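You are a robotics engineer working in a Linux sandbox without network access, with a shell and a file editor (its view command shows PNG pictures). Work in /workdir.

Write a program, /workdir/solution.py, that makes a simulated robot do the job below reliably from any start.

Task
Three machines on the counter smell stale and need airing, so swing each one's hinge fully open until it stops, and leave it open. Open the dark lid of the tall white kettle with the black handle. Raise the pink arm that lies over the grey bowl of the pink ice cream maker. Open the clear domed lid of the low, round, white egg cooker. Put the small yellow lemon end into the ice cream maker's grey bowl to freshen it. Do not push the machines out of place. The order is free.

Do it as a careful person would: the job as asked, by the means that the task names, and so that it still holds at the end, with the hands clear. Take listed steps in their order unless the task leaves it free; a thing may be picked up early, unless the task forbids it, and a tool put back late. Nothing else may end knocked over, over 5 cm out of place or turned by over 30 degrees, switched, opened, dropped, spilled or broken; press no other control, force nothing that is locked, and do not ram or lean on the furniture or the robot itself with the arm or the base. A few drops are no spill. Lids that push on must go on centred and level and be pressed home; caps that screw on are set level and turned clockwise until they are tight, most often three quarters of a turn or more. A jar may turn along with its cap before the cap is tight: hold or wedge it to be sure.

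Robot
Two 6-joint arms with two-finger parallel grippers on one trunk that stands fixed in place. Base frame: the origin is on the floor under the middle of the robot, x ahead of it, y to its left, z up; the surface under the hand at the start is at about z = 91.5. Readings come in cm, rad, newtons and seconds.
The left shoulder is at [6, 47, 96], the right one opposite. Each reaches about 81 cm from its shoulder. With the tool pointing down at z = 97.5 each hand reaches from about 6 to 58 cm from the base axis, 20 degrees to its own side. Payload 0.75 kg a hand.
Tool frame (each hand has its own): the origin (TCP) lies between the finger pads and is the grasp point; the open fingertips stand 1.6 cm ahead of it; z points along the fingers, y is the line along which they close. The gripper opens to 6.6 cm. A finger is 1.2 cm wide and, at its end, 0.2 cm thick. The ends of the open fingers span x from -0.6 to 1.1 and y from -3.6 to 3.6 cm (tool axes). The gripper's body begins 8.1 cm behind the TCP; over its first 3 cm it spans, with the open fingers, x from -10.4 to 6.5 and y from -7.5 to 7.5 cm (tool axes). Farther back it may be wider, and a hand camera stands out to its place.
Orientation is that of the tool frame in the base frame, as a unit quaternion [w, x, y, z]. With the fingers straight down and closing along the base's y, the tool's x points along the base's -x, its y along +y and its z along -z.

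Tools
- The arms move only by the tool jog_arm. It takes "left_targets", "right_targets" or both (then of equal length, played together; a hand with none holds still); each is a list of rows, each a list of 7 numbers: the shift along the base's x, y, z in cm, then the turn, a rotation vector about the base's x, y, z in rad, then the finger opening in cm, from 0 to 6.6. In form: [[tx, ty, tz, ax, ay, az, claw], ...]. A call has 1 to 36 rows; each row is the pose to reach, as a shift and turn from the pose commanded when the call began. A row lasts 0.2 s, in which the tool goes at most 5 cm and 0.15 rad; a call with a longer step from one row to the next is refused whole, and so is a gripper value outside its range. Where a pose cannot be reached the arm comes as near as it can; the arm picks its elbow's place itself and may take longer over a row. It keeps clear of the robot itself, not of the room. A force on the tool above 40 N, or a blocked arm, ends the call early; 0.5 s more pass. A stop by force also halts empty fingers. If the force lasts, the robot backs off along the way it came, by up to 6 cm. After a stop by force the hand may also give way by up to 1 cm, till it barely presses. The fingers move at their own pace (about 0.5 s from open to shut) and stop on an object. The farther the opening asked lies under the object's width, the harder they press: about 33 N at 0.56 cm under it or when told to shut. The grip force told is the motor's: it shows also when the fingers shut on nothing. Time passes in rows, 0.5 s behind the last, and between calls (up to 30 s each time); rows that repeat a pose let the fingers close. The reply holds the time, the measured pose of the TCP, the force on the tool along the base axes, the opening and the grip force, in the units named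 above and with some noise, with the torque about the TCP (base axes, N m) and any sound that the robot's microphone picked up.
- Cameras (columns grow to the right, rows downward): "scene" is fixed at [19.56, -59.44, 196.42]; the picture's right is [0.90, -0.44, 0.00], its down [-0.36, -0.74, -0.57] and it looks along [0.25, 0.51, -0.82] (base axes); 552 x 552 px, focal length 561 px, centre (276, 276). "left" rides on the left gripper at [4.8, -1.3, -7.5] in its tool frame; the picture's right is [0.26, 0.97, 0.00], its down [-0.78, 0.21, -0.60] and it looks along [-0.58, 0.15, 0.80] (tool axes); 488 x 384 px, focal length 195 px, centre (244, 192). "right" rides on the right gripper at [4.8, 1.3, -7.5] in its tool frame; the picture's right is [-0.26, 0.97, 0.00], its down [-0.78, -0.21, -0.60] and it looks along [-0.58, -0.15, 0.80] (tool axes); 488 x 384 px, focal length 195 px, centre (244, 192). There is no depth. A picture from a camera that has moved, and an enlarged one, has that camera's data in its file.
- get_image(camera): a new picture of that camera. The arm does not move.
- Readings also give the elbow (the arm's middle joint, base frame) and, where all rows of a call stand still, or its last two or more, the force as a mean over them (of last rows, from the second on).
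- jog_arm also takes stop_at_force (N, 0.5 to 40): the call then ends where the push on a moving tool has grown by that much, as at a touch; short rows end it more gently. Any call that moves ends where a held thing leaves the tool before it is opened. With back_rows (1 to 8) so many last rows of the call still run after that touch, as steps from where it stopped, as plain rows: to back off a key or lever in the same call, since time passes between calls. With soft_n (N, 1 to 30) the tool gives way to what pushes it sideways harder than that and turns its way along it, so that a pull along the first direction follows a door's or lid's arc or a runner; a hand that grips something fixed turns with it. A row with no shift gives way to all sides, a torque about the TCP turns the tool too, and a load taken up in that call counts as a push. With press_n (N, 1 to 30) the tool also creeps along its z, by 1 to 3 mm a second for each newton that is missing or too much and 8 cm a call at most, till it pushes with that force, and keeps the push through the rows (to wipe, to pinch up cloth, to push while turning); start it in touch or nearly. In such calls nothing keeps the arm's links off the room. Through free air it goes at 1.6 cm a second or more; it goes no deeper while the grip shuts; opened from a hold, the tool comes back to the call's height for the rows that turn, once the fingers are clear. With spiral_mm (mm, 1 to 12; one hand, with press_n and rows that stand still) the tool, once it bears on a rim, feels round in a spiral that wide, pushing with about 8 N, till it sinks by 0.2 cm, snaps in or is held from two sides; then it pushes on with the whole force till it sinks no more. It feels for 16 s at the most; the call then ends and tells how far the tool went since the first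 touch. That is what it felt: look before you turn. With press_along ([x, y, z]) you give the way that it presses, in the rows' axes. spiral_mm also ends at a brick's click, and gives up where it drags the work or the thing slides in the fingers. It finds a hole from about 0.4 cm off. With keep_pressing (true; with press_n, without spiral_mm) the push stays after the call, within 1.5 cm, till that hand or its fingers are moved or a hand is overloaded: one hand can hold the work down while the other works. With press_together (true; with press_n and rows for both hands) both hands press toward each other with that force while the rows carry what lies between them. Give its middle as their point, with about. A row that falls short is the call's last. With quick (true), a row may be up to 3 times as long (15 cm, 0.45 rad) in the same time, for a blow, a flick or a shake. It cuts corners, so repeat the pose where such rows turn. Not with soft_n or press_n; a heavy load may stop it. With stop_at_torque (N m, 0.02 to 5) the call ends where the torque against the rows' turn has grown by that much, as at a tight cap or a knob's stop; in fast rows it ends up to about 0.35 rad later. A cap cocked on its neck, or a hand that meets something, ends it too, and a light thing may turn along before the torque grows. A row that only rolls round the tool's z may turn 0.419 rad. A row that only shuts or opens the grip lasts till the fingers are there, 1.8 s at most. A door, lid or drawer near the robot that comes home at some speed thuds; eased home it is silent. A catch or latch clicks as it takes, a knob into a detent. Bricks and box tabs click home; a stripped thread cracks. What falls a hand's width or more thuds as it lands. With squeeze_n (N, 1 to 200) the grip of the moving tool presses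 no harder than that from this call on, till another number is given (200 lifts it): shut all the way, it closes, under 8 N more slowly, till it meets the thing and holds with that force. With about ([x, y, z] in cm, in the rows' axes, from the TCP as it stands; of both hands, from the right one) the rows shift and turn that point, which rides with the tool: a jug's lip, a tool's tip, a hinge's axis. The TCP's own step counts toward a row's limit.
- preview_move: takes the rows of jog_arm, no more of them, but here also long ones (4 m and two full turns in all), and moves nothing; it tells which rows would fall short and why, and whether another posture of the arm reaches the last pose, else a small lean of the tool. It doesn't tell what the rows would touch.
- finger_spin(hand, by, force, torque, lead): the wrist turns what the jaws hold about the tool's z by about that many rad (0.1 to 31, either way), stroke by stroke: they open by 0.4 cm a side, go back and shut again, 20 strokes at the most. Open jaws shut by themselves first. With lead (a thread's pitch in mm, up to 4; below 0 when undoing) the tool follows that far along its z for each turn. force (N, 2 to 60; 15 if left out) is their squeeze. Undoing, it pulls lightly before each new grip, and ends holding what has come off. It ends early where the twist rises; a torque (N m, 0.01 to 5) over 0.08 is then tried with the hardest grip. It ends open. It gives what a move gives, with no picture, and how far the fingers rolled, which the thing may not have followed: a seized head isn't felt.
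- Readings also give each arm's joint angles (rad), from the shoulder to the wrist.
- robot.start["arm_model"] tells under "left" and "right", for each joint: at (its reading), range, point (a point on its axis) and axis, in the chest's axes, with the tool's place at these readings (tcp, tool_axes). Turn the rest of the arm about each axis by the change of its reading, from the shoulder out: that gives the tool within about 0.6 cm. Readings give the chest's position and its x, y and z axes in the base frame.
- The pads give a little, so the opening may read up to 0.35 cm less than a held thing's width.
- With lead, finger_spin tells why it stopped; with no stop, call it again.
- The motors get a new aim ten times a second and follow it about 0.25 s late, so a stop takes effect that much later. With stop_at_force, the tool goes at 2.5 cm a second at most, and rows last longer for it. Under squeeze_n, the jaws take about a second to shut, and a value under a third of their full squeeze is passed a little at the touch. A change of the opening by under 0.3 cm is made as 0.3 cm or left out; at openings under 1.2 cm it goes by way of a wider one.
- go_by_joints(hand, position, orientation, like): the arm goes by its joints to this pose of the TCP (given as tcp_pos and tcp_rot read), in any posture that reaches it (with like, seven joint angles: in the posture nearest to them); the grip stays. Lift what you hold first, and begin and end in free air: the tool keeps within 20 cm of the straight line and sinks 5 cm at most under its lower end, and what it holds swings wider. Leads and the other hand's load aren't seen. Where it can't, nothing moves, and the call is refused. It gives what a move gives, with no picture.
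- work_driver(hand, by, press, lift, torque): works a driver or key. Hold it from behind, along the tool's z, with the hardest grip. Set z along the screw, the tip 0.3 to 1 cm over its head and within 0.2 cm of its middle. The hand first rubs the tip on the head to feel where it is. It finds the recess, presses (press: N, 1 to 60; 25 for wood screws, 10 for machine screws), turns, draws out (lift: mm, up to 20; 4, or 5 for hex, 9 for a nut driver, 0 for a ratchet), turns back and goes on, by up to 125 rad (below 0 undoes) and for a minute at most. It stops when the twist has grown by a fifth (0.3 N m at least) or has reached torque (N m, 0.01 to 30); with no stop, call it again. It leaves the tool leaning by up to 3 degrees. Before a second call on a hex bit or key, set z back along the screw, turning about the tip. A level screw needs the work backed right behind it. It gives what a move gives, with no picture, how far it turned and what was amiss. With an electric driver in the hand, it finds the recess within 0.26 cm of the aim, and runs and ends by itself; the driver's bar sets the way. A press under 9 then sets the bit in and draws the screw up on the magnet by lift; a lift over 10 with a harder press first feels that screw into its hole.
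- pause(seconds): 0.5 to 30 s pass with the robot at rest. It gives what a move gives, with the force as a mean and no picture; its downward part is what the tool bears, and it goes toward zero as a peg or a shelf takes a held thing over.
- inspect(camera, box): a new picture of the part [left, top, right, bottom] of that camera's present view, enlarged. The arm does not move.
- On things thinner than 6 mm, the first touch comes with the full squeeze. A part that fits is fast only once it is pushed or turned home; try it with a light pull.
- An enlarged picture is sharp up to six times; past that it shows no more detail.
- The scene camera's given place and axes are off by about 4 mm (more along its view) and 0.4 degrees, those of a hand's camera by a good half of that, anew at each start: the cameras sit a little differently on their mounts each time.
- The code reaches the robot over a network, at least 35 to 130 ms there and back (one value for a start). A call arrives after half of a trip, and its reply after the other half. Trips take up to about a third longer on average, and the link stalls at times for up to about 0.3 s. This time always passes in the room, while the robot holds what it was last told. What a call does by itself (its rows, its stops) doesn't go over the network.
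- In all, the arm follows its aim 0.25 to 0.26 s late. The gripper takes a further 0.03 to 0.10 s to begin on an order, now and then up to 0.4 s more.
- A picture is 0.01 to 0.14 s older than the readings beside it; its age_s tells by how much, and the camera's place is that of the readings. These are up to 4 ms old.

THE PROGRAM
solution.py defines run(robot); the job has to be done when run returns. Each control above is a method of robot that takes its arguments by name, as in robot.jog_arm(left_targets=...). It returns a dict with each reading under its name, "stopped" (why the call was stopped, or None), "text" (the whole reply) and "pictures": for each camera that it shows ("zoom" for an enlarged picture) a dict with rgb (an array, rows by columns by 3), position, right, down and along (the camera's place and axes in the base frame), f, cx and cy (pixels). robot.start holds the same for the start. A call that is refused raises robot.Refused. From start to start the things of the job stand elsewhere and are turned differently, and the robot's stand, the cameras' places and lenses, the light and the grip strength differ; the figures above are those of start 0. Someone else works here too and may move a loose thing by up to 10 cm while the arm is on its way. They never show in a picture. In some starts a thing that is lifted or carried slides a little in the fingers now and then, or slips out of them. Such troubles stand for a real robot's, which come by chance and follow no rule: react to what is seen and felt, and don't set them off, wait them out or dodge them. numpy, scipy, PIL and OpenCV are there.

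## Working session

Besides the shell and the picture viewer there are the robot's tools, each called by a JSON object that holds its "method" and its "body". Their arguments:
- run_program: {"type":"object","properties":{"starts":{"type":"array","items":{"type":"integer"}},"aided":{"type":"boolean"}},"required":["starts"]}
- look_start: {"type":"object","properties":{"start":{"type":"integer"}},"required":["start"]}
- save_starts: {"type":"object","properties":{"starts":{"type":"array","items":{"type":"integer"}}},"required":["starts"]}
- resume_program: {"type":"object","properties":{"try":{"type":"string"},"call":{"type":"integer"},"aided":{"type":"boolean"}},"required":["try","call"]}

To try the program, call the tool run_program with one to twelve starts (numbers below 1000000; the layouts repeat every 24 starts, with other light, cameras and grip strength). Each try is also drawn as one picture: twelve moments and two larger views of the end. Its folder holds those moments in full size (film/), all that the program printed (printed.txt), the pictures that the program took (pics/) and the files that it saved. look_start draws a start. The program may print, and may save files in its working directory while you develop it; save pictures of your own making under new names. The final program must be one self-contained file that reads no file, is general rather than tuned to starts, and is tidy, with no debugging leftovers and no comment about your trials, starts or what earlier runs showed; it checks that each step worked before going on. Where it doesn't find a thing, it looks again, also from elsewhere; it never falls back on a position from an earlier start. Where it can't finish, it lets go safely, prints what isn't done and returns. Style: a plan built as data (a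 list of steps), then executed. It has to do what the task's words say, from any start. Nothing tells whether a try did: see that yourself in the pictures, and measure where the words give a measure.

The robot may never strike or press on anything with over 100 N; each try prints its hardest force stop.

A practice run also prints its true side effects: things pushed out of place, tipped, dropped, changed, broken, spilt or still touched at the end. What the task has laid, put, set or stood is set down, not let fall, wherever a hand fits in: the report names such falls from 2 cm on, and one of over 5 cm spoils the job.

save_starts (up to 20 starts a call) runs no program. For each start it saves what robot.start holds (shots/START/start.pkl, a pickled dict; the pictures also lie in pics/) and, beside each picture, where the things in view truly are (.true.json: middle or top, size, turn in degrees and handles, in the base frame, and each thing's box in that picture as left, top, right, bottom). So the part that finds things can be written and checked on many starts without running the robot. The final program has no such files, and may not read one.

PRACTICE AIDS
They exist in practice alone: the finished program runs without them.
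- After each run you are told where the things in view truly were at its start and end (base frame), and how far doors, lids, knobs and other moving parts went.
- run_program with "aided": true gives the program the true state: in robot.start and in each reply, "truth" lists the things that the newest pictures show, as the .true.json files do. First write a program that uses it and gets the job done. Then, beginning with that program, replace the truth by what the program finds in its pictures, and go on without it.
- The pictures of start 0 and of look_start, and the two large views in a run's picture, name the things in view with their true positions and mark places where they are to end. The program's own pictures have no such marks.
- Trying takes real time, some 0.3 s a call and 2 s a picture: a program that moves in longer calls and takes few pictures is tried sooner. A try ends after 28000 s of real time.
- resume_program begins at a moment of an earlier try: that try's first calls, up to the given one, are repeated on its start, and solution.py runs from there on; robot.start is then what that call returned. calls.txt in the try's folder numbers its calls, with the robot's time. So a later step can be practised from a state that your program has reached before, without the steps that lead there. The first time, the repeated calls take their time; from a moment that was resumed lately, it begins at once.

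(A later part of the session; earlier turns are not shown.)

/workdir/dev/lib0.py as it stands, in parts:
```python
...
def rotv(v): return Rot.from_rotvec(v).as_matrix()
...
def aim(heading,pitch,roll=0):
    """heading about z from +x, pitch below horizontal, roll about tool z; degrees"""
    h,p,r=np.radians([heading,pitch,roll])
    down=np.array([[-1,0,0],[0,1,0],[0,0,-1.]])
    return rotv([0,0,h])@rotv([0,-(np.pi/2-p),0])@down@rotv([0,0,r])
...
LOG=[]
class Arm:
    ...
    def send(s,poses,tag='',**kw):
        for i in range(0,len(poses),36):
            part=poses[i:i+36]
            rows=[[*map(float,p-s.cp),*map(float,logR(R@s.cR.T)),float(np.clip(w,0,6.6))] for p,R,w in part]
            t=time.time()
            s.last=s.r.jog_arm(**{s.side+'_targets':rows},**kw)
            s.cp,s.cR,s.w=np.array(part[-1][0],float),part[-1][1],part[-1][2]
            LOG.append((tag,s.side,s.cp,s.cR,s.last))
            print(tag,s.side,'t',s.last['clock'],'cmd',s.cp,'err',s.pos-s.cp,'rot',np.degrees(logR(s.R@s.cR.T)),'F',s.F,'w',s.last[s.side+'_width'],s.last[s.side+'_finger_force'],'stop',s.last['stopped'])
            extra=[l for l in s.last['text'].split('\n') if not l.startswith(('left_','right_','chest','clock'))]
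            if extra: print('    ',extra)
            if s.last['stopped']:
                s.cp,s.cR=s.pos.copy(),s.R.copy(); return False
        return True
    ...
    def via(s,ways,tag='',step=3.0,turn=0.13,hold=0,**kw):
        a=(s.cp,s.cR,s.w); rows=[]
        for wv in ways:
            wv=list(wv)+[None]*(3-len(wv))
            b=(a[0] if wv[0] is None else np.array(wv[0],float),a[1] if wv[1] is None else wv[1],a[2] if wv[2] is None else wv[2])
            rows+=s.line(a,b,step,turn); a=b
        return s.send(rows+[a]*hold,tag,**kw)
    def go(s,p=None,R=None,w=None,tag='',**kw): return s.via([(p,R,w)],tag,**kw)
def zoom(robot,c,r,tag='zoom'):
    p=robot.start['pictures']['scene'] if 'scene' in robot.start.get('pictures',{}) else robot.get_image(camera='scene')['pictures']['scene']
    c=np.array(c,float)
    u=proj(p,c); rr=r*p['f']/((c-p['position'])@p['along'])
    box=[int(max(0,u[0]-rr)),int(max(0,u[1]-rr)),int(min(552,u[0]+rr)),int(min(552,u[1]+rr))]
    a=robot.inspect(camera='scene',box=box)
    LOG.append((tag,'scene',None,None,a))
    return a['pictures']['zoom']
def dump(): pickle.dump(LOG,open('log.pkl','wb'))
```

```bash
cd /workdir; cut -c1-400 runs/005_start3/printed.txt | head -34; cat runs/005_start3/calls.txt; ls runs/005_start3/pics; python3 - <<'E'
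import pickle,numpy as np,cv2,glob
L=pickle.load(open('runs/005_start3/log.pkl','rb'))
z=[l[4]['pictures']['zoom']['rgb'][:,:,::-1] for l in L if l[0]=='zoom']
z.append(z[0]*0)
im=np.vstack([np.hstack(z[:3]),np.hstack(z[3:])])
cv2.imwrite('view/z.png',(255*(im/255.)**0.6).astype(np.uint8))
seen=set()
for l in L:
    for t in l[4].get('truth',[]):
        if t['name'] not in seen and 'brown' not in t['name']: seen.add(t['name']); print(t)
E
```

```text
up right t 1.2 cmd [ 30. -47. 122.] err [-0.13  0.   -0.09] rot [-0.11 -0.34  0.  ] F [ -8.9   0.3 -11.5] w 6.61 0.0 stop None
     ["right joints allow a turn about the tool's z of: [2.967, -2.967]"]
clock: 1.2
left_tcp_pos: [30.05, 46.92, 115.82]
left_tcp_rot: [-0.003, 0.0, 1.0, -0.001]
left_contact_force: [1.4, -1.3, 0.4]
left_torque: [0.07, 0.07, 0.04]
left_width: 6.61
left_finger_force: 0.0
left_joint angles: [0.002, -0.337, 0.0, 1.585, 0.002, 1.899, 0.002]
left_elbow: [1.7, 47.01, 126.3]
right_tcp_pos: [29.87, -47.0, 121.91]
right_tcp_rot: [0.0, -0.002, 1.0, 0.0]
right_contact_force: [-8.9, 0.3, -11.5]
right_torque: [0.09, -0.36, 0.02]
right_width: 6.61
right_finger_force: 0.0
right_joint angles: [0.0, -0.258, 0.0, 1.293, 0.0, 2.108, -0.003]
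right_elbow: [4.09, -47.02, 126.5]
right joints allow a turn about the tool's z of: [2.967, -2.967]
chest position: [0.01, -0.02, 96.01]
chest axes: [[1.0, 0.0, 0.0], [0.0, 1.0, 0.0], [0.0, 0.0, 1.0]]
['stopped', 'text', 'clock', 'left_tcp_pos', 'left_tcp_rot', 'left_contact_force', 'left_torque', 'left_width', 'left_finger_force', 'left_joint angles', 'left_elbow', 'right_tcp_pos', 'right_tcp_rot', 'right_contact_force', 'right_torque', 'right_width', 'right_finger_force', 'right_joint angles', 'right_elbow', "right joints allow a turn about the tool's z of", 'chest position', 'chest axes', 't
{'stopped': None, 'text': 'right hand would fall short: row 1 (row 1: joint 5 at its end (1 is at the shoulder); short by 36.2 cm and 0.0 rad; no clear posture reaches the last pose from here)', 'right hand would fall short': 'row 1 (row 1: joint 5 at its end (1 is at the shoulder); short by 36.2 cm and 0.0 rad; no clear posture reaches the last pose from here)', 'truth': [{'name': 'kettle lid', '
pose right t 5.3 cmd [ 36. -12. 128.] err [-0.15 -0.03  0.09] rot [0.25 0.05 0.2 ] F [-0.7 -3.9  2. ] w 6.61 0.0 stop None
     ["right joints allow a turn about the tool's z of: [4.538, -1.571]"]
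pose right t 9.2 cmd [ 36. -12. 128.] err [ 0.02  0.03 -0.3 ] rot [-0.62  0.5  -0.69] F [-4.6 -6.6 -4.2] w 6.61 0.0 stop None
     ["right joints allow a turn about the tool's z of: [2.793, -3.316]"]
pose right t 11.0 cmd [ 36. -12. 128.] err [ 0.02  0.04 -0.26] rot [-0.58  0.32 -0.67] F [-3.6 -4.8 -3. ] w 0.0 17.3 stop None
     ["right joints allow a turn about the tool's z of: [2.793, -3.316]"]
pose right t 14.8 cmd [ 36. -12. 128.] err [-0.12  0.12  0.  ] rot [ 0.37 -0.16  0.16] F [-6.3 -1.2  0.8] w 0.0 17.3 stop None
     ["right joints allow a turn about the tool's z of: [4.538, -1.571]"]
pose right t 18.6 cmd [ 36. -12. 128.] err [ 0.    0.12 -0.43] rot [-0.83  0.64  0.59] F [-5.6 -6.3 -4. ] w 0.0 17.5 stop None
     ["right joints allow a turn about the tool's z of: [5.934, 0.0]"]
1 1.2 s jog_arm
2 1.2 s preview_move
3 5.3 s jog_arm
4 5.4 s inspect
5 9.2 s jog_arm
6 9.2 s inspect
7 11.0 s jog_arm
8 11.0 s inspect
9 14.8 s jog_arm
10 14.8 s inspect
11 18.6 s jog_arm
12 18.6 s inspect
000_left.json
000_left.png
000_right.json
000_right.png
000_scene.json
000_scene.png
005_zoom.json
005_zoom.png
007_zoom.json
007_zoom.png
010_zoom.json
010_zoom.png
012_zoom.json
012_zoom.png
015_zoom.json
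015_zoom.png
{'name': 'kettle lid', 'centre': [42.3, 12.2, 111.4], 'handles': [[42.2, 13.8, 113.7]], 'moves': 'turns', 'axis': [1.0, 0.0, 0.0], 'pivot': [42.2, 6.3, 111.4], 'now': -0.0, 'shut_open': [0.0, 82.0]}
{'name': 'ice cream maker arm', 'centre': [57.5, -38.0, 112.1], 'handles': [[50.5, -38.0, 112.1]], 'moves': 'turns', 'axis': [0.0, 1.0, 0.0], 'pivot': [65.0, -38.0, 111.5], 'now': -0.0, 'shut_open': [0.0, 95.0]}
{'name': 'egg cooker lid', 'centre': [41.9, -11.0, 104.7], 'handles': [[40.0, -11.0, 109.2]], 'moves': 'turns', 'axis': [0.0, 1.0, 0.0], 'pivot': [50.8, -11.0, 99.3], 'now': -0.0, 'shut_open': [0.0, 100.0]}
{'name': 'lemon end', 'centre': [33.0, -32.4, 92.6], 'size': [4.0, 4.0, 2.2], 'yaw': 119.0, 'tilt': 0, 'foot_top_z': [91.5, 93.7]}
{'name': 'freezer bowl', 'centre': [52.1, -38.0, 103.0], 'size': [15.0, 18.8, 11.0], 'yaw': -90.0, 'tilt': 0, 'foot_top_z': [97.5, 108.5], 'handles': [[43.5, -38.0, 104.2]]}
{'name': 'carrot end', 'centre': [36.0, 37.5, 93.5], 'size': [3.0, 3.0, 2.6], 'yaw': 90.0, 'tilt': 0, 'foot_top_z': [92.2, 94.8]}
{'name': 'scrap dish', 'centre': [36.0, 35.5, 93.3], 'size': [12.0, 11.7, 3.6], 'yaw': 90.0, 'tilt': 0, 'foot_top_z': [91.5, 95.1]}
{'name': 'ice cream maker switch', 'centre': [43.6, -43.2, 94.9], 'handles': [[43.2, -43.2, 95.7]], 'moves': 'turns', 'axis': [0.0, 1.0, 0.0], 'pivot': [44.0, -43.2, 94.8], 'now': -0.0, 'shut_open': [0.0, 18.0]}
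{'name': 'ice cream dasher', 'centre': [54.0, -38.0, 103.5], 'moves': 'turns', 'axis': [0.0, 0.0, 1.0], 'pivot': [54.0, -38.0, 106.5], 'now': 0.0, 'shut_open': [0.0, 360.0]}
{'name': 'egg tray', 'centre': [35.5, -57.0, 92.6], 'size': [16.0, 13.2, 2.2], 'yaw': 90.0, 'tilt': 0, 'foot_top_z': [91.5, 93.7]}
{'name': 'dishwasher tablet', 'centre': [50.5, 36.2, 92.9], 'size': [3.6, 2.6, 1.4], 'yaw': 110.0, 'tilt': 0, 'foot_top_z': [92.2, 93.6]}
{'name': 'tablet dish', 'centre': [50.5, 36.2, 92.7], 'size': [10.0, 9.8, 2.4], 'yaw': 90.0, 'tilt': 0, 'foot_top_z': [91.5, 93.9]}
{'name': 'egg cooker switch', 'centre': [33.3, -11.0, 94.1], 'handles': [[32.9, -11.0, 94.7]], 'moves': 'turns', 'axis': [0.0, 1.0, 0.0], 'pivot': [33.7, -11.0, 94.0], 'now': -0.0, 'shut_open': [0.0, 18.0]}
{'name': 'egg cooker', 'centre': [42.7, -11.0, 95.3], 'size': [16.8, 18.2, 7.6], 'yaw': -90.0, 'tilt': 0, 'foot_top_z': [91.5, 99.1]}
{'name': 'kettle', 'centre': [42.2, 9.4, 101.3], 'size': [21.9, 15.6, 19.6], 'yaw': -90.0, 'tilt': 0, 'foot_top_z': [91.5, 111.1], 'handles': [[42.2, 0.0, 102.8]]}
{'name': 'kettle switch', 'centre': [32.6, 7.0, 93.7], 'handles': [[32.1, 6.7, 94.1]], 'moves': 'turns', 'axis': [0.5, -0.87, 0.0], 'pivot': [35.9, 8.9, 93.7], 'now': -0.0, 'shut_open': [0.0, 14.0]}
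{'name': 'popcorn popper hood', 'centre': [61.2, 20.0, 116.6], 'handles': [[60.5, 20.0, 121.3]], 'moves': 'turns', 'axis': [0.0, 1.0, 0.0], 'pivot': [71.3, 20.0, 112.7], 'now': -0.0, 'shut_open': [0.0, 95.0]}
{'name': 'kernel cup', 'centre': [65.0, 37.0, 94.3], 'size': [5.6, 5.6, 5.5], 'yaw': -90.0, 'tilt': 0, 'foot_top_z': [91.5, 97.0]}
```

View /workdir/view/z.png

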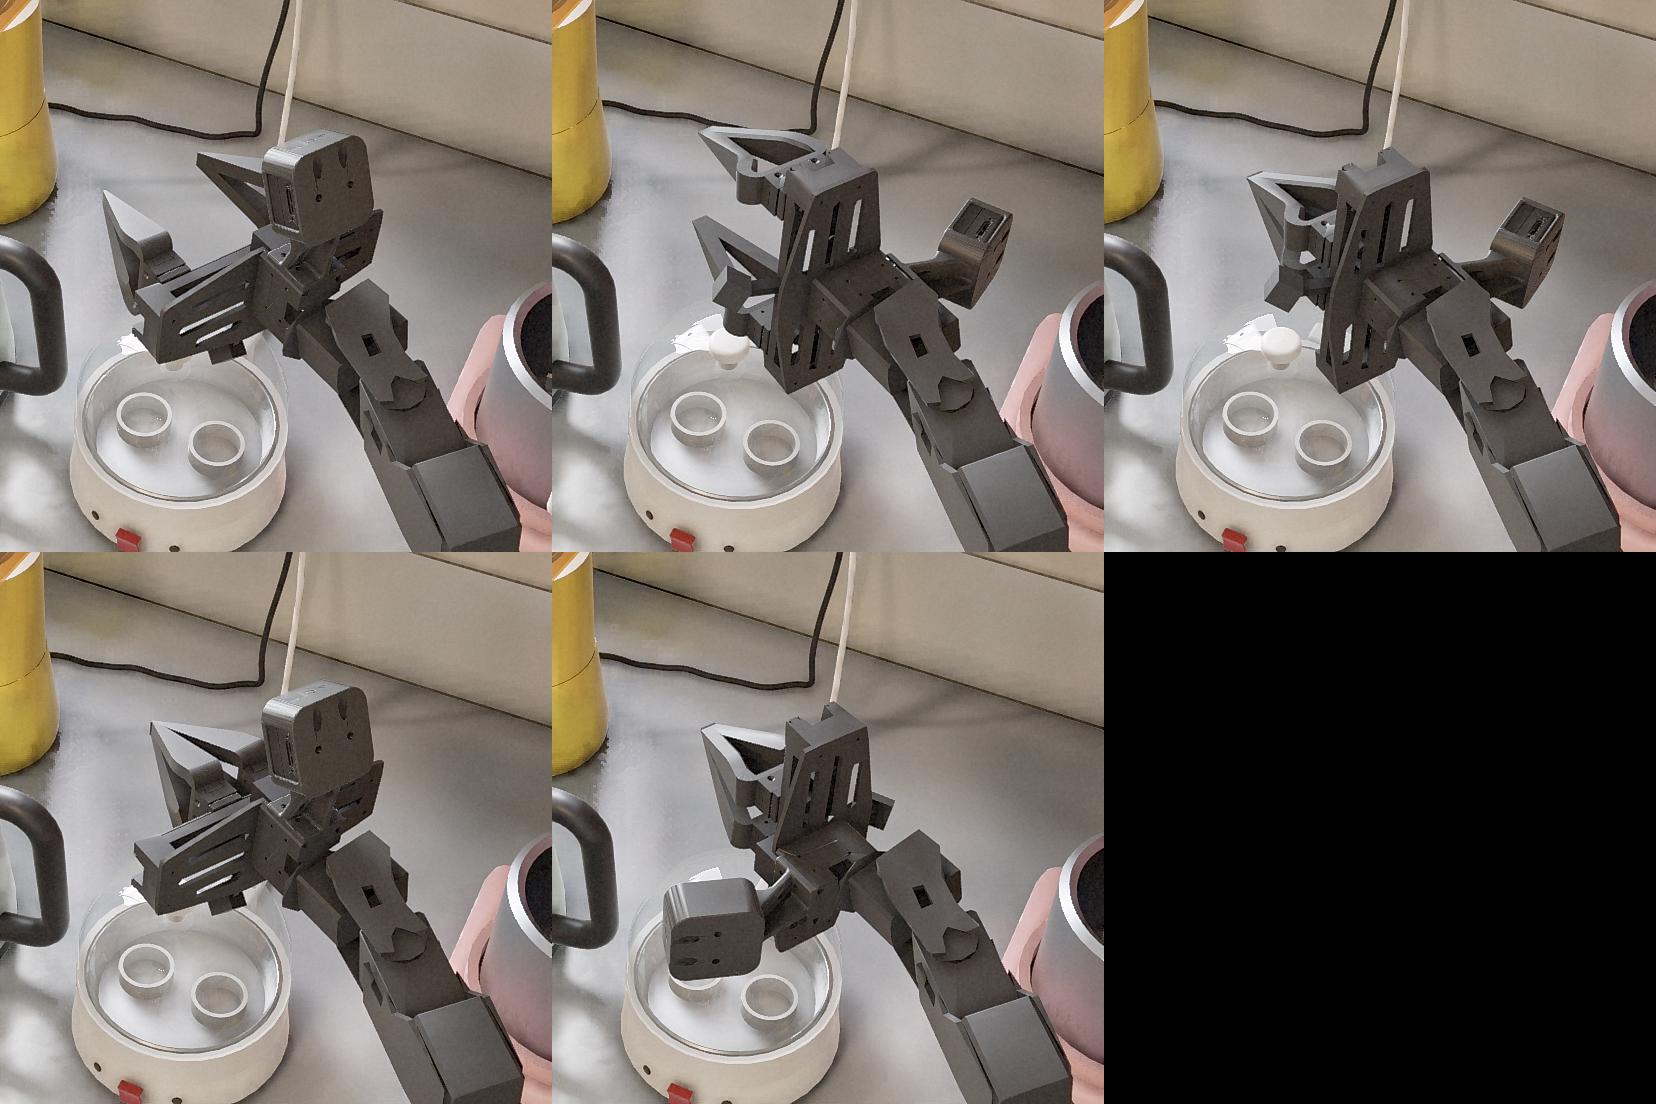

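```bash
cd /workdir; python3 - <<'E'
import re
s=open('dev/lib0.py').read()
s=s.replace("if not l.startswith(('left_','right_','chest','clock'))","if not l.startswith(('left','right','chest','clock')) or 'short' in l")
s+='''
def pic(robot,cam,tag='pic'):
    a=robot.get_image(camera=cam); LOG.append((tag,cam,None,None,a)); return a['pictures'][cam]
def truth(a,n):
    for t in a.get('truth',[]):
        if t['name']==n: return t
def state(robot,names,tag=''):
    a=robot.get_image(camera='scene'); LOG.append((tag,'scene',None,None,a))
    print('   >>',tag,[(n,(truth(a,n) or {}).get('now'),(truth(a,n) or {}).get('centre')) for n in names])
def reach(side,p,R):
    S=np.array([6,47 if side=='left' else -47,96.]); return np.linalg.norm(np.array(p)-20*R[:,2]-S)
def turn(piv,ax,deg,p): return np.array(piv)+rotv(np.array(ax)*np.radians(deg))@(np.array(p)-piv)
'''
open('dev/lib0.py','w').write(s)
E
cat > dev/e2.py <<'E'
def run(robot):
    R=Arm(robot,'right'); L=Arm(robot,'left')
    # kettle
    t=truth(robot.start,'kettle lid'); piv=np.array(t['pivot']); ax=np.array(t['axis']); h=np.array(t['handles'][0])
    R0=aim(0,30); g=h+[0,0,0.1]
    L.via([([28,35,124],aim(0,60)),(g-R0[:,2]*6+[0,0,3],R0)],'pre',hold=2)
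    pic(robot,'left'); zoom(robot,h,12)
    L.via([(g-R0[:,2]*3,R0,5),(g,R0,5)],'in',step=1,hold=2)
    pic(robot,'left'); zoom(robot,h,12)
    L.go(w=0,tag='shut',hold=3)
    pic(robot,'left'); zoom(robot,h,12)
    for a0,a1 in [(0,40),(40,82)]:
        rows=[(turn(piv,ax,a,g),rotv(ax*np.radians(a))@R0,0) for a in np.linspace(a0,a1,15)[1:]]
        L.send(rows+rows[-1:]*2,'arc'); state(robot,['kettle lid','kettle'],a1); zoom(robot,h,14)
    L.go(w=5,tag='open',hold=3); state(robot,['kettle lid','kettle'])
    L.go(L.cp-L.cR[:,2]*8,tag='back',step=1.5); state(robot,['kettle lid','kettle']); zoom(robot,h,14)
    L.via([([26,25,126],aim(0,20)),([30,47,120],aim(0,90))],'home')
    # egg cooker
    t=truth(robot.start,'egg cooker lid'); piv=np.array(t['pivot']); ax=np.array(t['axis']); h=np.array(t['handles'][0])
    R0=aim(0,65); g=h+[0,0,0.1]
    R.via([([30,-35,122],aim(0,80)),(g-R0[:,2]*7,R0)],'pre',hold=2)
    pic(robot,'right'); zoom(robot,h,12)
    R.via([(g,R0,5)],'in',step=1,hold=2)
    pic(robot,'right'); zoom(robot,h,12)
    R.go(w=0,tag='shut',hold=3)
    for a0,a1 in [(0,25),(25,50)]:
        rows=[(turn(piv,ax,a,g),aim(0,65-20*a/50),0) for a in np.linspace(a0,a1,11)[1:]]
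        R.send(rows+rows[-1:]*2,'arc'); state(robot,['egg cooker lid','egg cooker'],a1); zoom(robot,h,16)
    R.go(w=6,tag='open',hold=3); state(robot,['egg cooker lid','egg cooker'])
    R.via([(R.cp+[-3,0,6],aim(0,25)),(R.cp+[-15,0,10],aim(0,25))],'back',step=1.5); state(robot,['egg cooker lid','egg cooker']); zoom(robot,h,16)
    # pink arm
    t=truth(robot.start,'ice cream maker arm'); piv=np.array(t['pivot']); ax=np.array(t['axis']); h=np.array(t['handles'][0])
    R0=aim(0,45); g=h+[0,0,0.3]
    R.via([(g-R0[:,2]*8,R0,6.6)],'pre',hold=2)
    pic(robot,'right'); zoom(robot,h,14)
    R.via([(g,R0)],'in',step=1,hold=2)
    pic(robot,'right'); zoom(robot,h,14)
    R.go(w=0,tag='shut',hold=3)
    for a0,a1 in [(0,25),(25,50)]:
        rows=[(turn(piv,ax,a,g),R0,0) for a in np.linspace(a0,a1,11)[1:]]
        R.send(rows+rows[-1:]*2,'arc'); state(robot,['ice cream maker arm','freezer bowl'],a1); zoom(robot,h+[5,0,3],16)
    R.go(w=6.6,tag='open',hold=3); state(robot,['ice cream maker arm','freezer bowl'])
    R.via([(R.cp+[-4,0,4],aim(0,30)),(R.cp+[-22,-8,8],aim(0,30))],'back',step=1.5); state(robot,['ice cream maker arm','freezer bowl']); zoom(robot,h+[5,0,3],16)
    pic(robot,'right')
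    dump()
E
cat dev/lib0.py dev/e2.py > solution.py
```

```text
(no output)
```

{"method": "run_program", "body": {"starts": [21], "aided": true}}

```text
start 21: the program ran to its end; ended at 65 s after 58 calls; force stops 0; side effects: none; picture: runs/006_start21/film.png
truly, at the start (base frame, cm): kettle lid middle [42.3, 12.2, 111.4], turned to -0.0 degrees (shut 0.0, open 82.0); ice cream maker arm middle [57.5, -38.0, 112.1], turned to -0.0 degrees (shut 0.0, open 95.0); egg cooker lid middle [41.9, -11.0, 104.7], turned to -0.0 degrees (shut 0.0, open 100.0); lemon end middle [34.5, -35.9, 92.6], turned 169.0 degrees; freezer bowl middle [52.1, -38.0, 103.0], turned -90.0 degrees; brown egg middle [32.0, -52.1, 94.1], turned 57.0 degrees; brown egg middle [38.4, -52.1, 94.1], turned 57.0 degrees; brown egg middle [32.0, -57.3, 94.1], turned 57.0 degrees; carrot end middle [36.0, 37.5, 93.5], turned 90.0 degrees; ice cream maker switch middle [43.6, -43.2, 94.9], turned to -0.0 degrees (shut 0.0, open 18.0); brown egg middle [38.4, -57.3, 94.1], turned 57.0 degrees; egg tray middle [35.5, -57.0, 92.6], turned 90.0 degrees; scrap dish middle [36.0, 35.5, 93.3], turned 90.0 degrees; brown egg middle [32.0, -62.5, 94.1], turned 57.0 degrees; brown egg middle [38.4, -62.5, 94.1], turned 57.0 degrees; ice cream dasher middle [54.0, -38.0, 103.5], turned to 0.0 degrees (shut 0.0, open 360.0)
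truly, at the end (base frame, cm): kettle lid middle [42.8, 13.2, 111.7], turned to 2.8 degrees (shut 0.0, open 82.0); ice cream maker arm middle [60.7, -38.0, 117.7], turned to 50.8 degrees (shut 0.0, open 95.0); egg cooker lid middle [49.2, -11.1, 109.5], turned to 48.8 degrees (shut 0.0, open 100.0); lemon end middle [34.5, -35.9, 92.6], turned 169.0 degrees; freezer bowl middle [52.1, -38.0, 103.0], turned -90.0 degrees; ice cream dasher middle [51.8, -38.0, 115.0], turned to 0.0 degrees (shut 0.0, open 360.0); rear sink tap spout middle [74.4, 68.0, 118.5], turned to 0.0 degrees (shut 0.0, open 60.0); popcorn popper hood middle [61.2, 20.0, 116.6], turned to -0.0 degrees (shut 0.0, open 95.0); dishwasher tablet middle [50.5, 36.2, 92.9], turned 110.0 degrees; tablet dish middle [50.5, 36.2, 92.7], turned 90.0 degrees; ice cream maker switch middle [43.6, -43.2, 94.9], turned to -0.0 degrees (shut 0.0, open 18.0); brown egg middle [32.0, -52.1, 94.1], turned 57.0 degrees; brown egg middle [38.4, -52.1, 94.1], turned 57.0 degrees; baking soda box middle [65.4, -40.2, 154.2], turned -94.0 degrees; cereal dispenser knob middle [54.4, -71.0, 109.0], turned to -0.0 degrees (shut 0.0, open 360.0); brown egg middle [32.0, -57.3, 94.1], turned 57.0 degrees
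truly, parts that move: kettle lid turns from 0 (shut) to 82 (open) degrees: -0 at the start, -0 to 50.9 on the way, 2.8 at the end; ice cream maker arm turns from 0 (shut) to 95 (open) degrees: -0 at the start, -0 to 50.8 on the way, 50.8 at the end; egg cooker lid turns from 0 (shut) to 100 (open) degrees: -0 at the start, -0 to 49.5 on the way, 48.8 at the end; ice cream maker switch turns from 0 (shut) to 18 (open) degrees: -0 at the start, -0 to -0 on the way, -0 at the end; ice cream dasher turns from 0 (shut) to 360 (open) degrees: 0 at the start, 0 to 0 on the way, 0 at the end; popcorn popper hood turns from 0 (shut) to 95 (open) degrees: -0 at the start, -0 to -0 on the way, -0 at the end; kettle switch turns from 0 (shut) to 14 (open) degrees: -0 at the start, -0 to -0 on the way, 0 at the end; rear sink tap spout turns from 0 (shut) to 60 (open) degrees: 0 at the start, 0 to 0 on the way, 0 at the end
rot [-0.54  0.92  0.19] F [-12.3 -13.2  -6. ] w 2.47 33.6 stop None
     ['stops so far: 1']
   >> 25 [('egg cooker lid', 21.3, [45.0, -10.8, 107.7]), ('egg cooker', None, [42.8, -11.1, 95.5])]
arc right t 39.1 cmd [ 51.52 -11.   114.  ] err [-0.29 -0.04 -0.5 ] rot [-0.9   0.59  0.37] F [ -9.6 -10.7  -3.4] w 2.42 33.7 stop None
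     ['stops so far: 1']
   >> 50 [('egg cooker lid', 49.5, [49.4, -11.0, 109.6]), ('egg cooker', None, [42.9, -11.3, 95.4])]
open right t 40.8 cmd [ 51.52 -11.   114.  ] err [-0.12  0.   -0.67] rot [-0.93  0.44 -0.14] F [-17.4 -20.  -11.8] w 6.03 0.0 stop None
     ['stops so far: 1']
   >>  [('egg cooker lid', 49.2, [49.3, -11.1, 109.5]), ('egg cooker', None, [42.9, -11.3, 95.3])]
back right t 44.3 cmd [ 36.52 -11.   124.  ] err [ 0.31  0.94 -1.38] rot [-2.07  0.58  0.04] F [ 8.5 18.6  8.8] w 6.03 0.0 stop None
     ['stops so far: 1']
   >>  [('egg cooker lid', 48.8, [49.2, -11.1, 109.5]), ('egg cooker', None, [42.9, -11.3, 95.3])]
pre right t 47.4 cmd [ 44.84 -38.   118.06] err [ 0.32  0.29 -0.76] rot [-0.47  0.84 -0.07] F [8.  5.7 4.3] w 6.6 0.1 stop None
     ['stops so far: 1']
in right t 50.2 cmd [ 50.5 -38.  112.4] err [-0.27  0.11  0.16] rot [-0.26 -0.18  0.02] F [1.8 0.8 7.9] w 6.6 0.0 stop None
     ['stops so far: 1']
shut right t 51.9 cmd [ 50.5 -38.  112.4] err [-0.22 -0.05  0.12] rot [-0.17 -0.28 -0.19] F [-1.6 -3.7  5.8] w 5.2 32.8 stop None
     ['stops so far: 1']
arc right t 54.9 cmd [ 52.24 -38.   118.44] err [-0.61  0.   -0.52] rot [ 0.39  1.21 -0.34] F [-25.6  -6.9 -14. ] w 5.17 32.6 stop None
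     ['stops so far: 1']
   >> 25 [('ice cream maker arm', 22.8, [58.3, -38.0, 115.0]), ('freezer bowl', None, [52.1, -38.0, 103.0])]
arc right t 57.9 cmd [ 56.37 -38.   123.19] err [-0.49  0.02  0.02] rot [ 0.54  0.33 -0.4 ] F [-25.5  -5.9 -14.7] w 5.17 32.3 stop None
     ['stops so far: 1']
   >> 50 [('ice cream maker arm', 50.8, [60.7, -38.0, 117.7]), ('freezer bowl', None, [52.1, -38.0, 103.0])]
open right t 60.5 cmd [ 56.37 -38.   123.19] err [-0.46  0.01  0.04] rot [ 0.49  0.23 -0.29] F [10.7  3.2 13.1] w 6.58 0.0 stop None
     ['stops so far: 1']
   >>  [('ice cream maker arm', 50.8, [60.7, -38.0, 117.7]), ('freezer bowl', None, [52.1, -38.0, 103.0])]
back right t 64.7 cmd [ 34.37 -46.   131.19] err [ 0.51  0.15 -0.04] rot [-0.1   0.1  -0.06] F [ 8.1  3.1 11.2] w 6.58 0.1 stop None
     ['stops so far: 1']
   >>  [('ice cream maker arm', 50.8, [60.7, -38.0, 117.7]), ('freezer bowl', None, [52.1, -38.0, 103.0])]
```

```bash
cd /workdir; grep -v "stops so far: 1'\]$" runs/006_start21/printed.txt | cut -c1-330 | head -28; cat > dev/show.py <<'E'
import sys; sys.path.insert(0,'/workdir/dev')
from util import *
L=pickle.load(open(f'/workdir/runs/{sys.argv[1]}/log.pkl','rb'))
ims=[]
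for i,l in enumerate(L):
    for k,p in l[4].get('pictures',{}).items():
        if k in sys.argv[2].split(','):
            im=(255*(p['rgb'][:,:,::-1]/255.)**0.75).astype(np.uint8).copy(); cv2.putText(im,f'{i} {l[0]}',(5,22),0,0.7,(0,255,0),2); ims.append(im)
a,b=(int(sys.argv[3]),int(sys.argv[4])) if len(sys.argv)>4 else (0,99)
print(len(ims)); ims=ims[a:b]
n=int(sys.argv[5]) if len(sys.argv)>5 else 3
sz=(int(sys.argv[6]),)*2 if len(sys.argv)>6 else None
cv2.imwrite('/workdir/view/z.png',grid(ims,n,sz))
E
python3 dev/show.py 006_start21 zoom 0 6
```

```text
pre left t 3.6 cmd [ 37.   13.8 119.8] err [-0.28 -0.01 -0.27] rot [1.02 0.25 0.06] F [-5.2 12.1 -7.5] w 6.6 0.0 stop None
in left t 6.4 cmd [ 42.2  13.8 113.8] err [-0.49 -0.14  0.93] rot [-0.69 -1.44 -0.4 ] F [-10.1   7.1   4.3] w 5.02 0.6 stop None
shut left t 8.3 cmd [ 42.2  13.8 113.8] err [-0.39 -0.35  1.04] rot [-0.88 -1.75 -0.77] F [-4.4 -5.8 12.8] w 1.92 32.7 stop None
arc left t 12.2 cmd [ 42.2   10.5  118.06] err [ 0.08  0.03 -0.58] rot [0.58 0.4  0.06] F [-4.7 18.8 -8.6] w 1.85 33.4 stop None
   >> 40 [('kettle lid', 15.3, [42.6, 12.0, 113.2]), ('kettle', None, [42.3, 9.9, 101.5])]
arc left t 16.1 cmd [ 42.2    4.97 119.16] err [0.07 0.45 1.27] rot [-1.29 -2.15 -0.19] F [-5.2 17.   4.6] w 1.85 33.1 stop None
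   >> 82 [('kettle lid', 50.9, [43.1, 8.7, 116.3]), ('kettle', None, [42.6, 9.5, 101.7])]
open left t 17.7 cmd [ 42.2    4.97 119.16] err [ 0.11 -0.3  -0.34] rot [ 0.8   0.46 -0.72] F [-6.2 18.5 -4.9] w 5.04 0.0 stop None
   >>  [('kettle lid', 2.8, [42.8, 13.2, 111.7]), ('kettle', None, [42.3, 10.5, 101.3])]
back left t 18.8 cmd [ 35.27   1.01 119.72] err [ 5.31  2.71 -0.99] rot [ 0.88  0.57 -1.09] F [-0.2  4.7  2.6] w 5.04 0.0 stop None
     ['left hand out of reach, approached as far as the arm can: row 2 (row 2: the arm is stretched; short by 0.7 cm and 0.0 rad)']
   >>  [('kettle lid', 2.8, [42.8, 13.2, 111.7]), ('kettle', None, [42.3, 10.5, 101.3])]
home left t 24.4 cmd [ 30.  47. 120.] err [17.77  2.95  7.85] rot [  0.92 -24.24   0.23] F [-5.   0.  -8.2] w 5.04 0.1 stop stopped in row 22 (left hand): the arm was blocked; the commanded pose is now the measured one
     ['stops so far: 1', 'stopped in row 22 (left hand): the arm was blocked; the commanded pose is now the measured one']
pre right t 28.2 cmd [ 37.04 -11.   115.64] err [-0.02 -0.06 -0.37] rot [-0.94  0.4   0.03] F [-11.  -17.5 -13.5] w 6.6 0.0 stop None
in right t 30.8 cmd [ 40.  -11.  109.3] err [-0.16  0.23 -0.38] rot [-0.86  0.18  0.16] F [4.  7.3 7.1] w 4.99 0.1 stop None
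shut right t 33.1 cmd [ 40.  -11.  109.3] err [-0.2   0.27 -0.07] rot [-0.06 -0.29 -0.25] F [-5.4 -6.9  0.6] w 2.47 32.3 stop None
arc right t 36.1 cmd [ 45.24 -11.   112.93] err [-0.62  0.23 -0.57] rot [-0.54  0.92  0.19] F [-12.3 -13.2  -6. ] w 2.47 33.6 stop None
   >> 25 [('egg cooker lid', 21.3, [45.0, -10.8, 107.7]), ('egg cooker', None, [42.8, -11.1, 95.5])]
arc right t 39.1 cmd [ 51.52 -11.   114.  ] err [-0.29 -0.04 -0.5 ] rot [-0.9   0.59  0.37] F [ -9.6 -10.7  -3.4] w 2.42 33.7 stop None
   >> 50 [('egg cooker lid', 49.5, [49.4, -11.0, 109.6]), ('egg cooker', None, [42.9, -11.3, 95.4])]
open right t 40.8 cmd [ 51.52 -11.   114.  ] err [-0.12  0.   -0.67] rot [-0.93  0.44 -0.14] F [-17.4 -20.  -11.8] w 6.03 0.0 stop None
   >>  [('egg cooker lid', 49.2, [49.3, -11.1, 109.5]), ('egg cooker', None, [42.9, -11.3, 95.3])]
back right t 44.3 cmd [ 36.52 -11.   124.  ] err [ 0.31  0.94 -1.38] rot [-2.07  0.58  0.04] F [ 8.5 18.6  8.8] w 6.03 0.0 stop None
   >>  [('egg cooker lid', 48.8, [49.2, -11.1, 109.5]), ('egg cooker', None, [42.9, -11.3, 95.3])]
pre right t 47.4 cmd [ 44.84 -38.   118.06] err [ 0.32  0.29 -0.76] rot [-0.47  0.84 -0.07] F [8.  5.7 4.3] w 6.6 0.1 stop None
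in right t 50.2 cmd [ 50.5 -38.  112.4] err [-0.27  0.11  0.16] rot [-0.26 -0.18  0.02] F [1.8 0.8 7.9] w 6.6 0.0 stop None
shut right t 51.9 cmd [ 50.5 -38.  112.4] err [-0.22 -0.05  0.12] rot [-0.17 -0.28 -0.19] F [-1.6 -3.7  5.8] w 5.2 32.8 stop None
16
```

View /workdir/view/z.png

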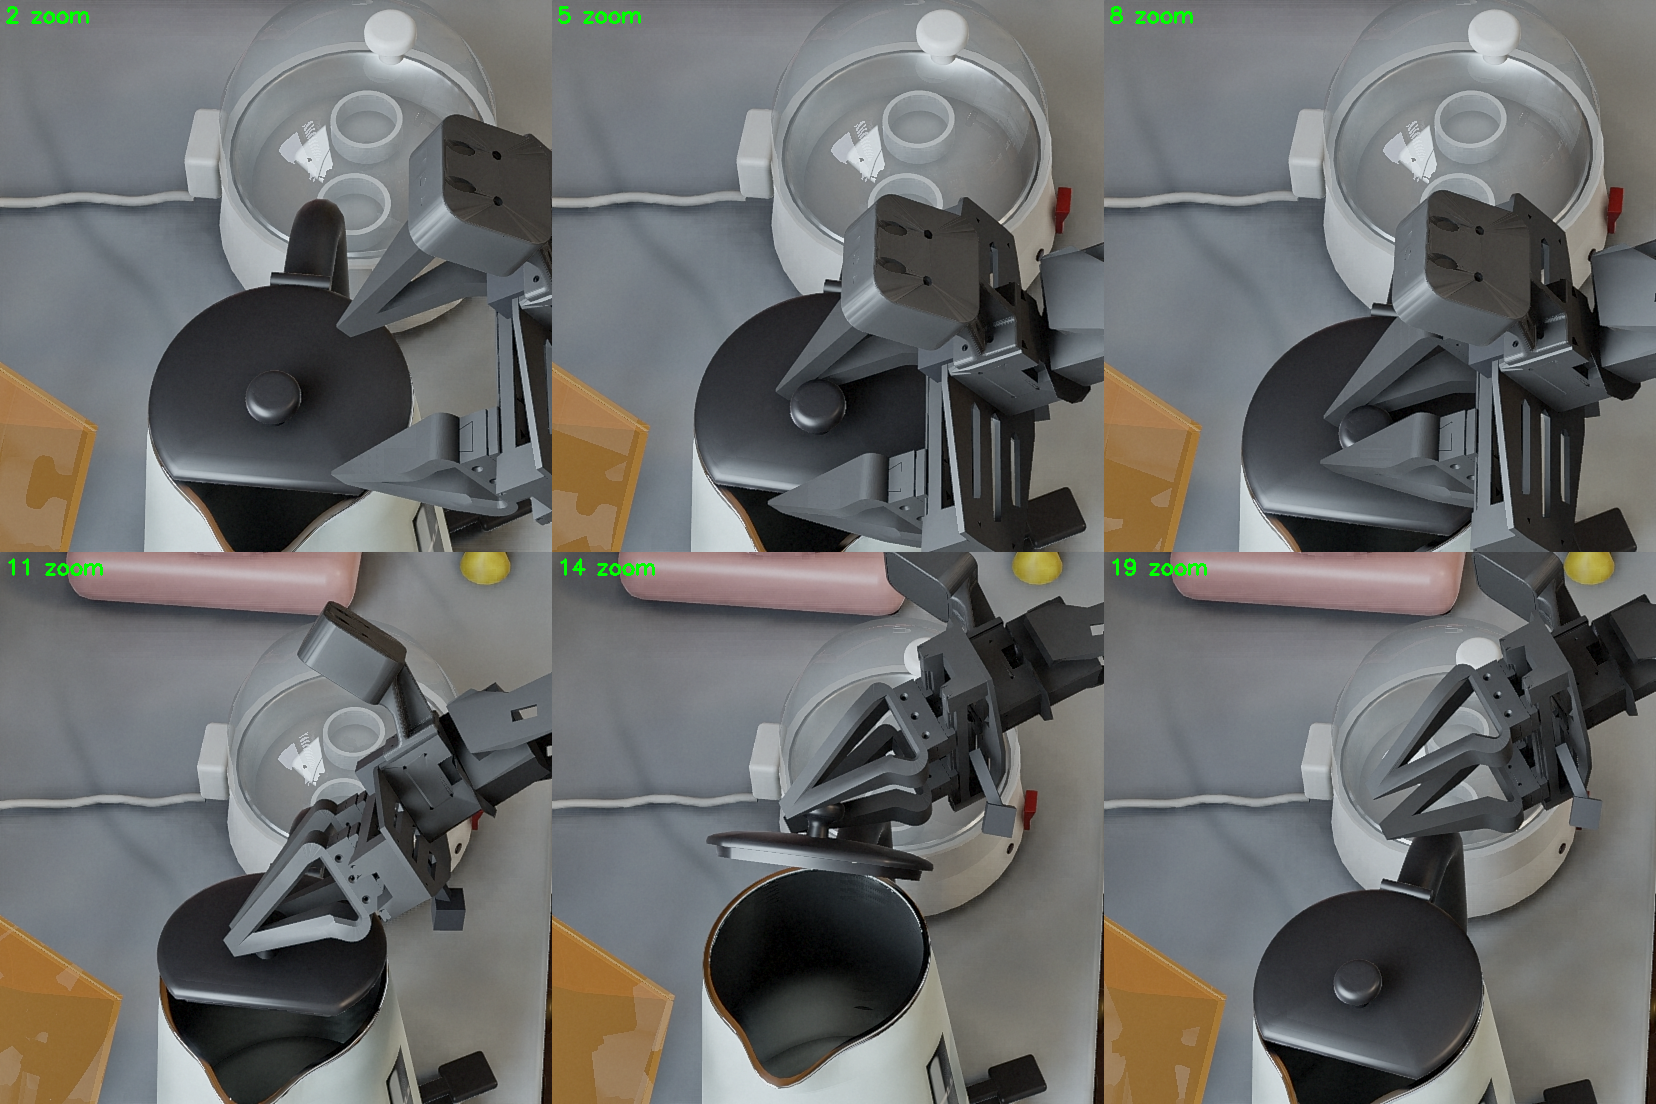

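```bash
cd /workdir; python3 dev/show.py 006_start21 left,right 0 8 4; cp view/z.png view/z2.png; python3 dev/show.py 006_start21 zoom 7 16 3
```

```text
8
16
```

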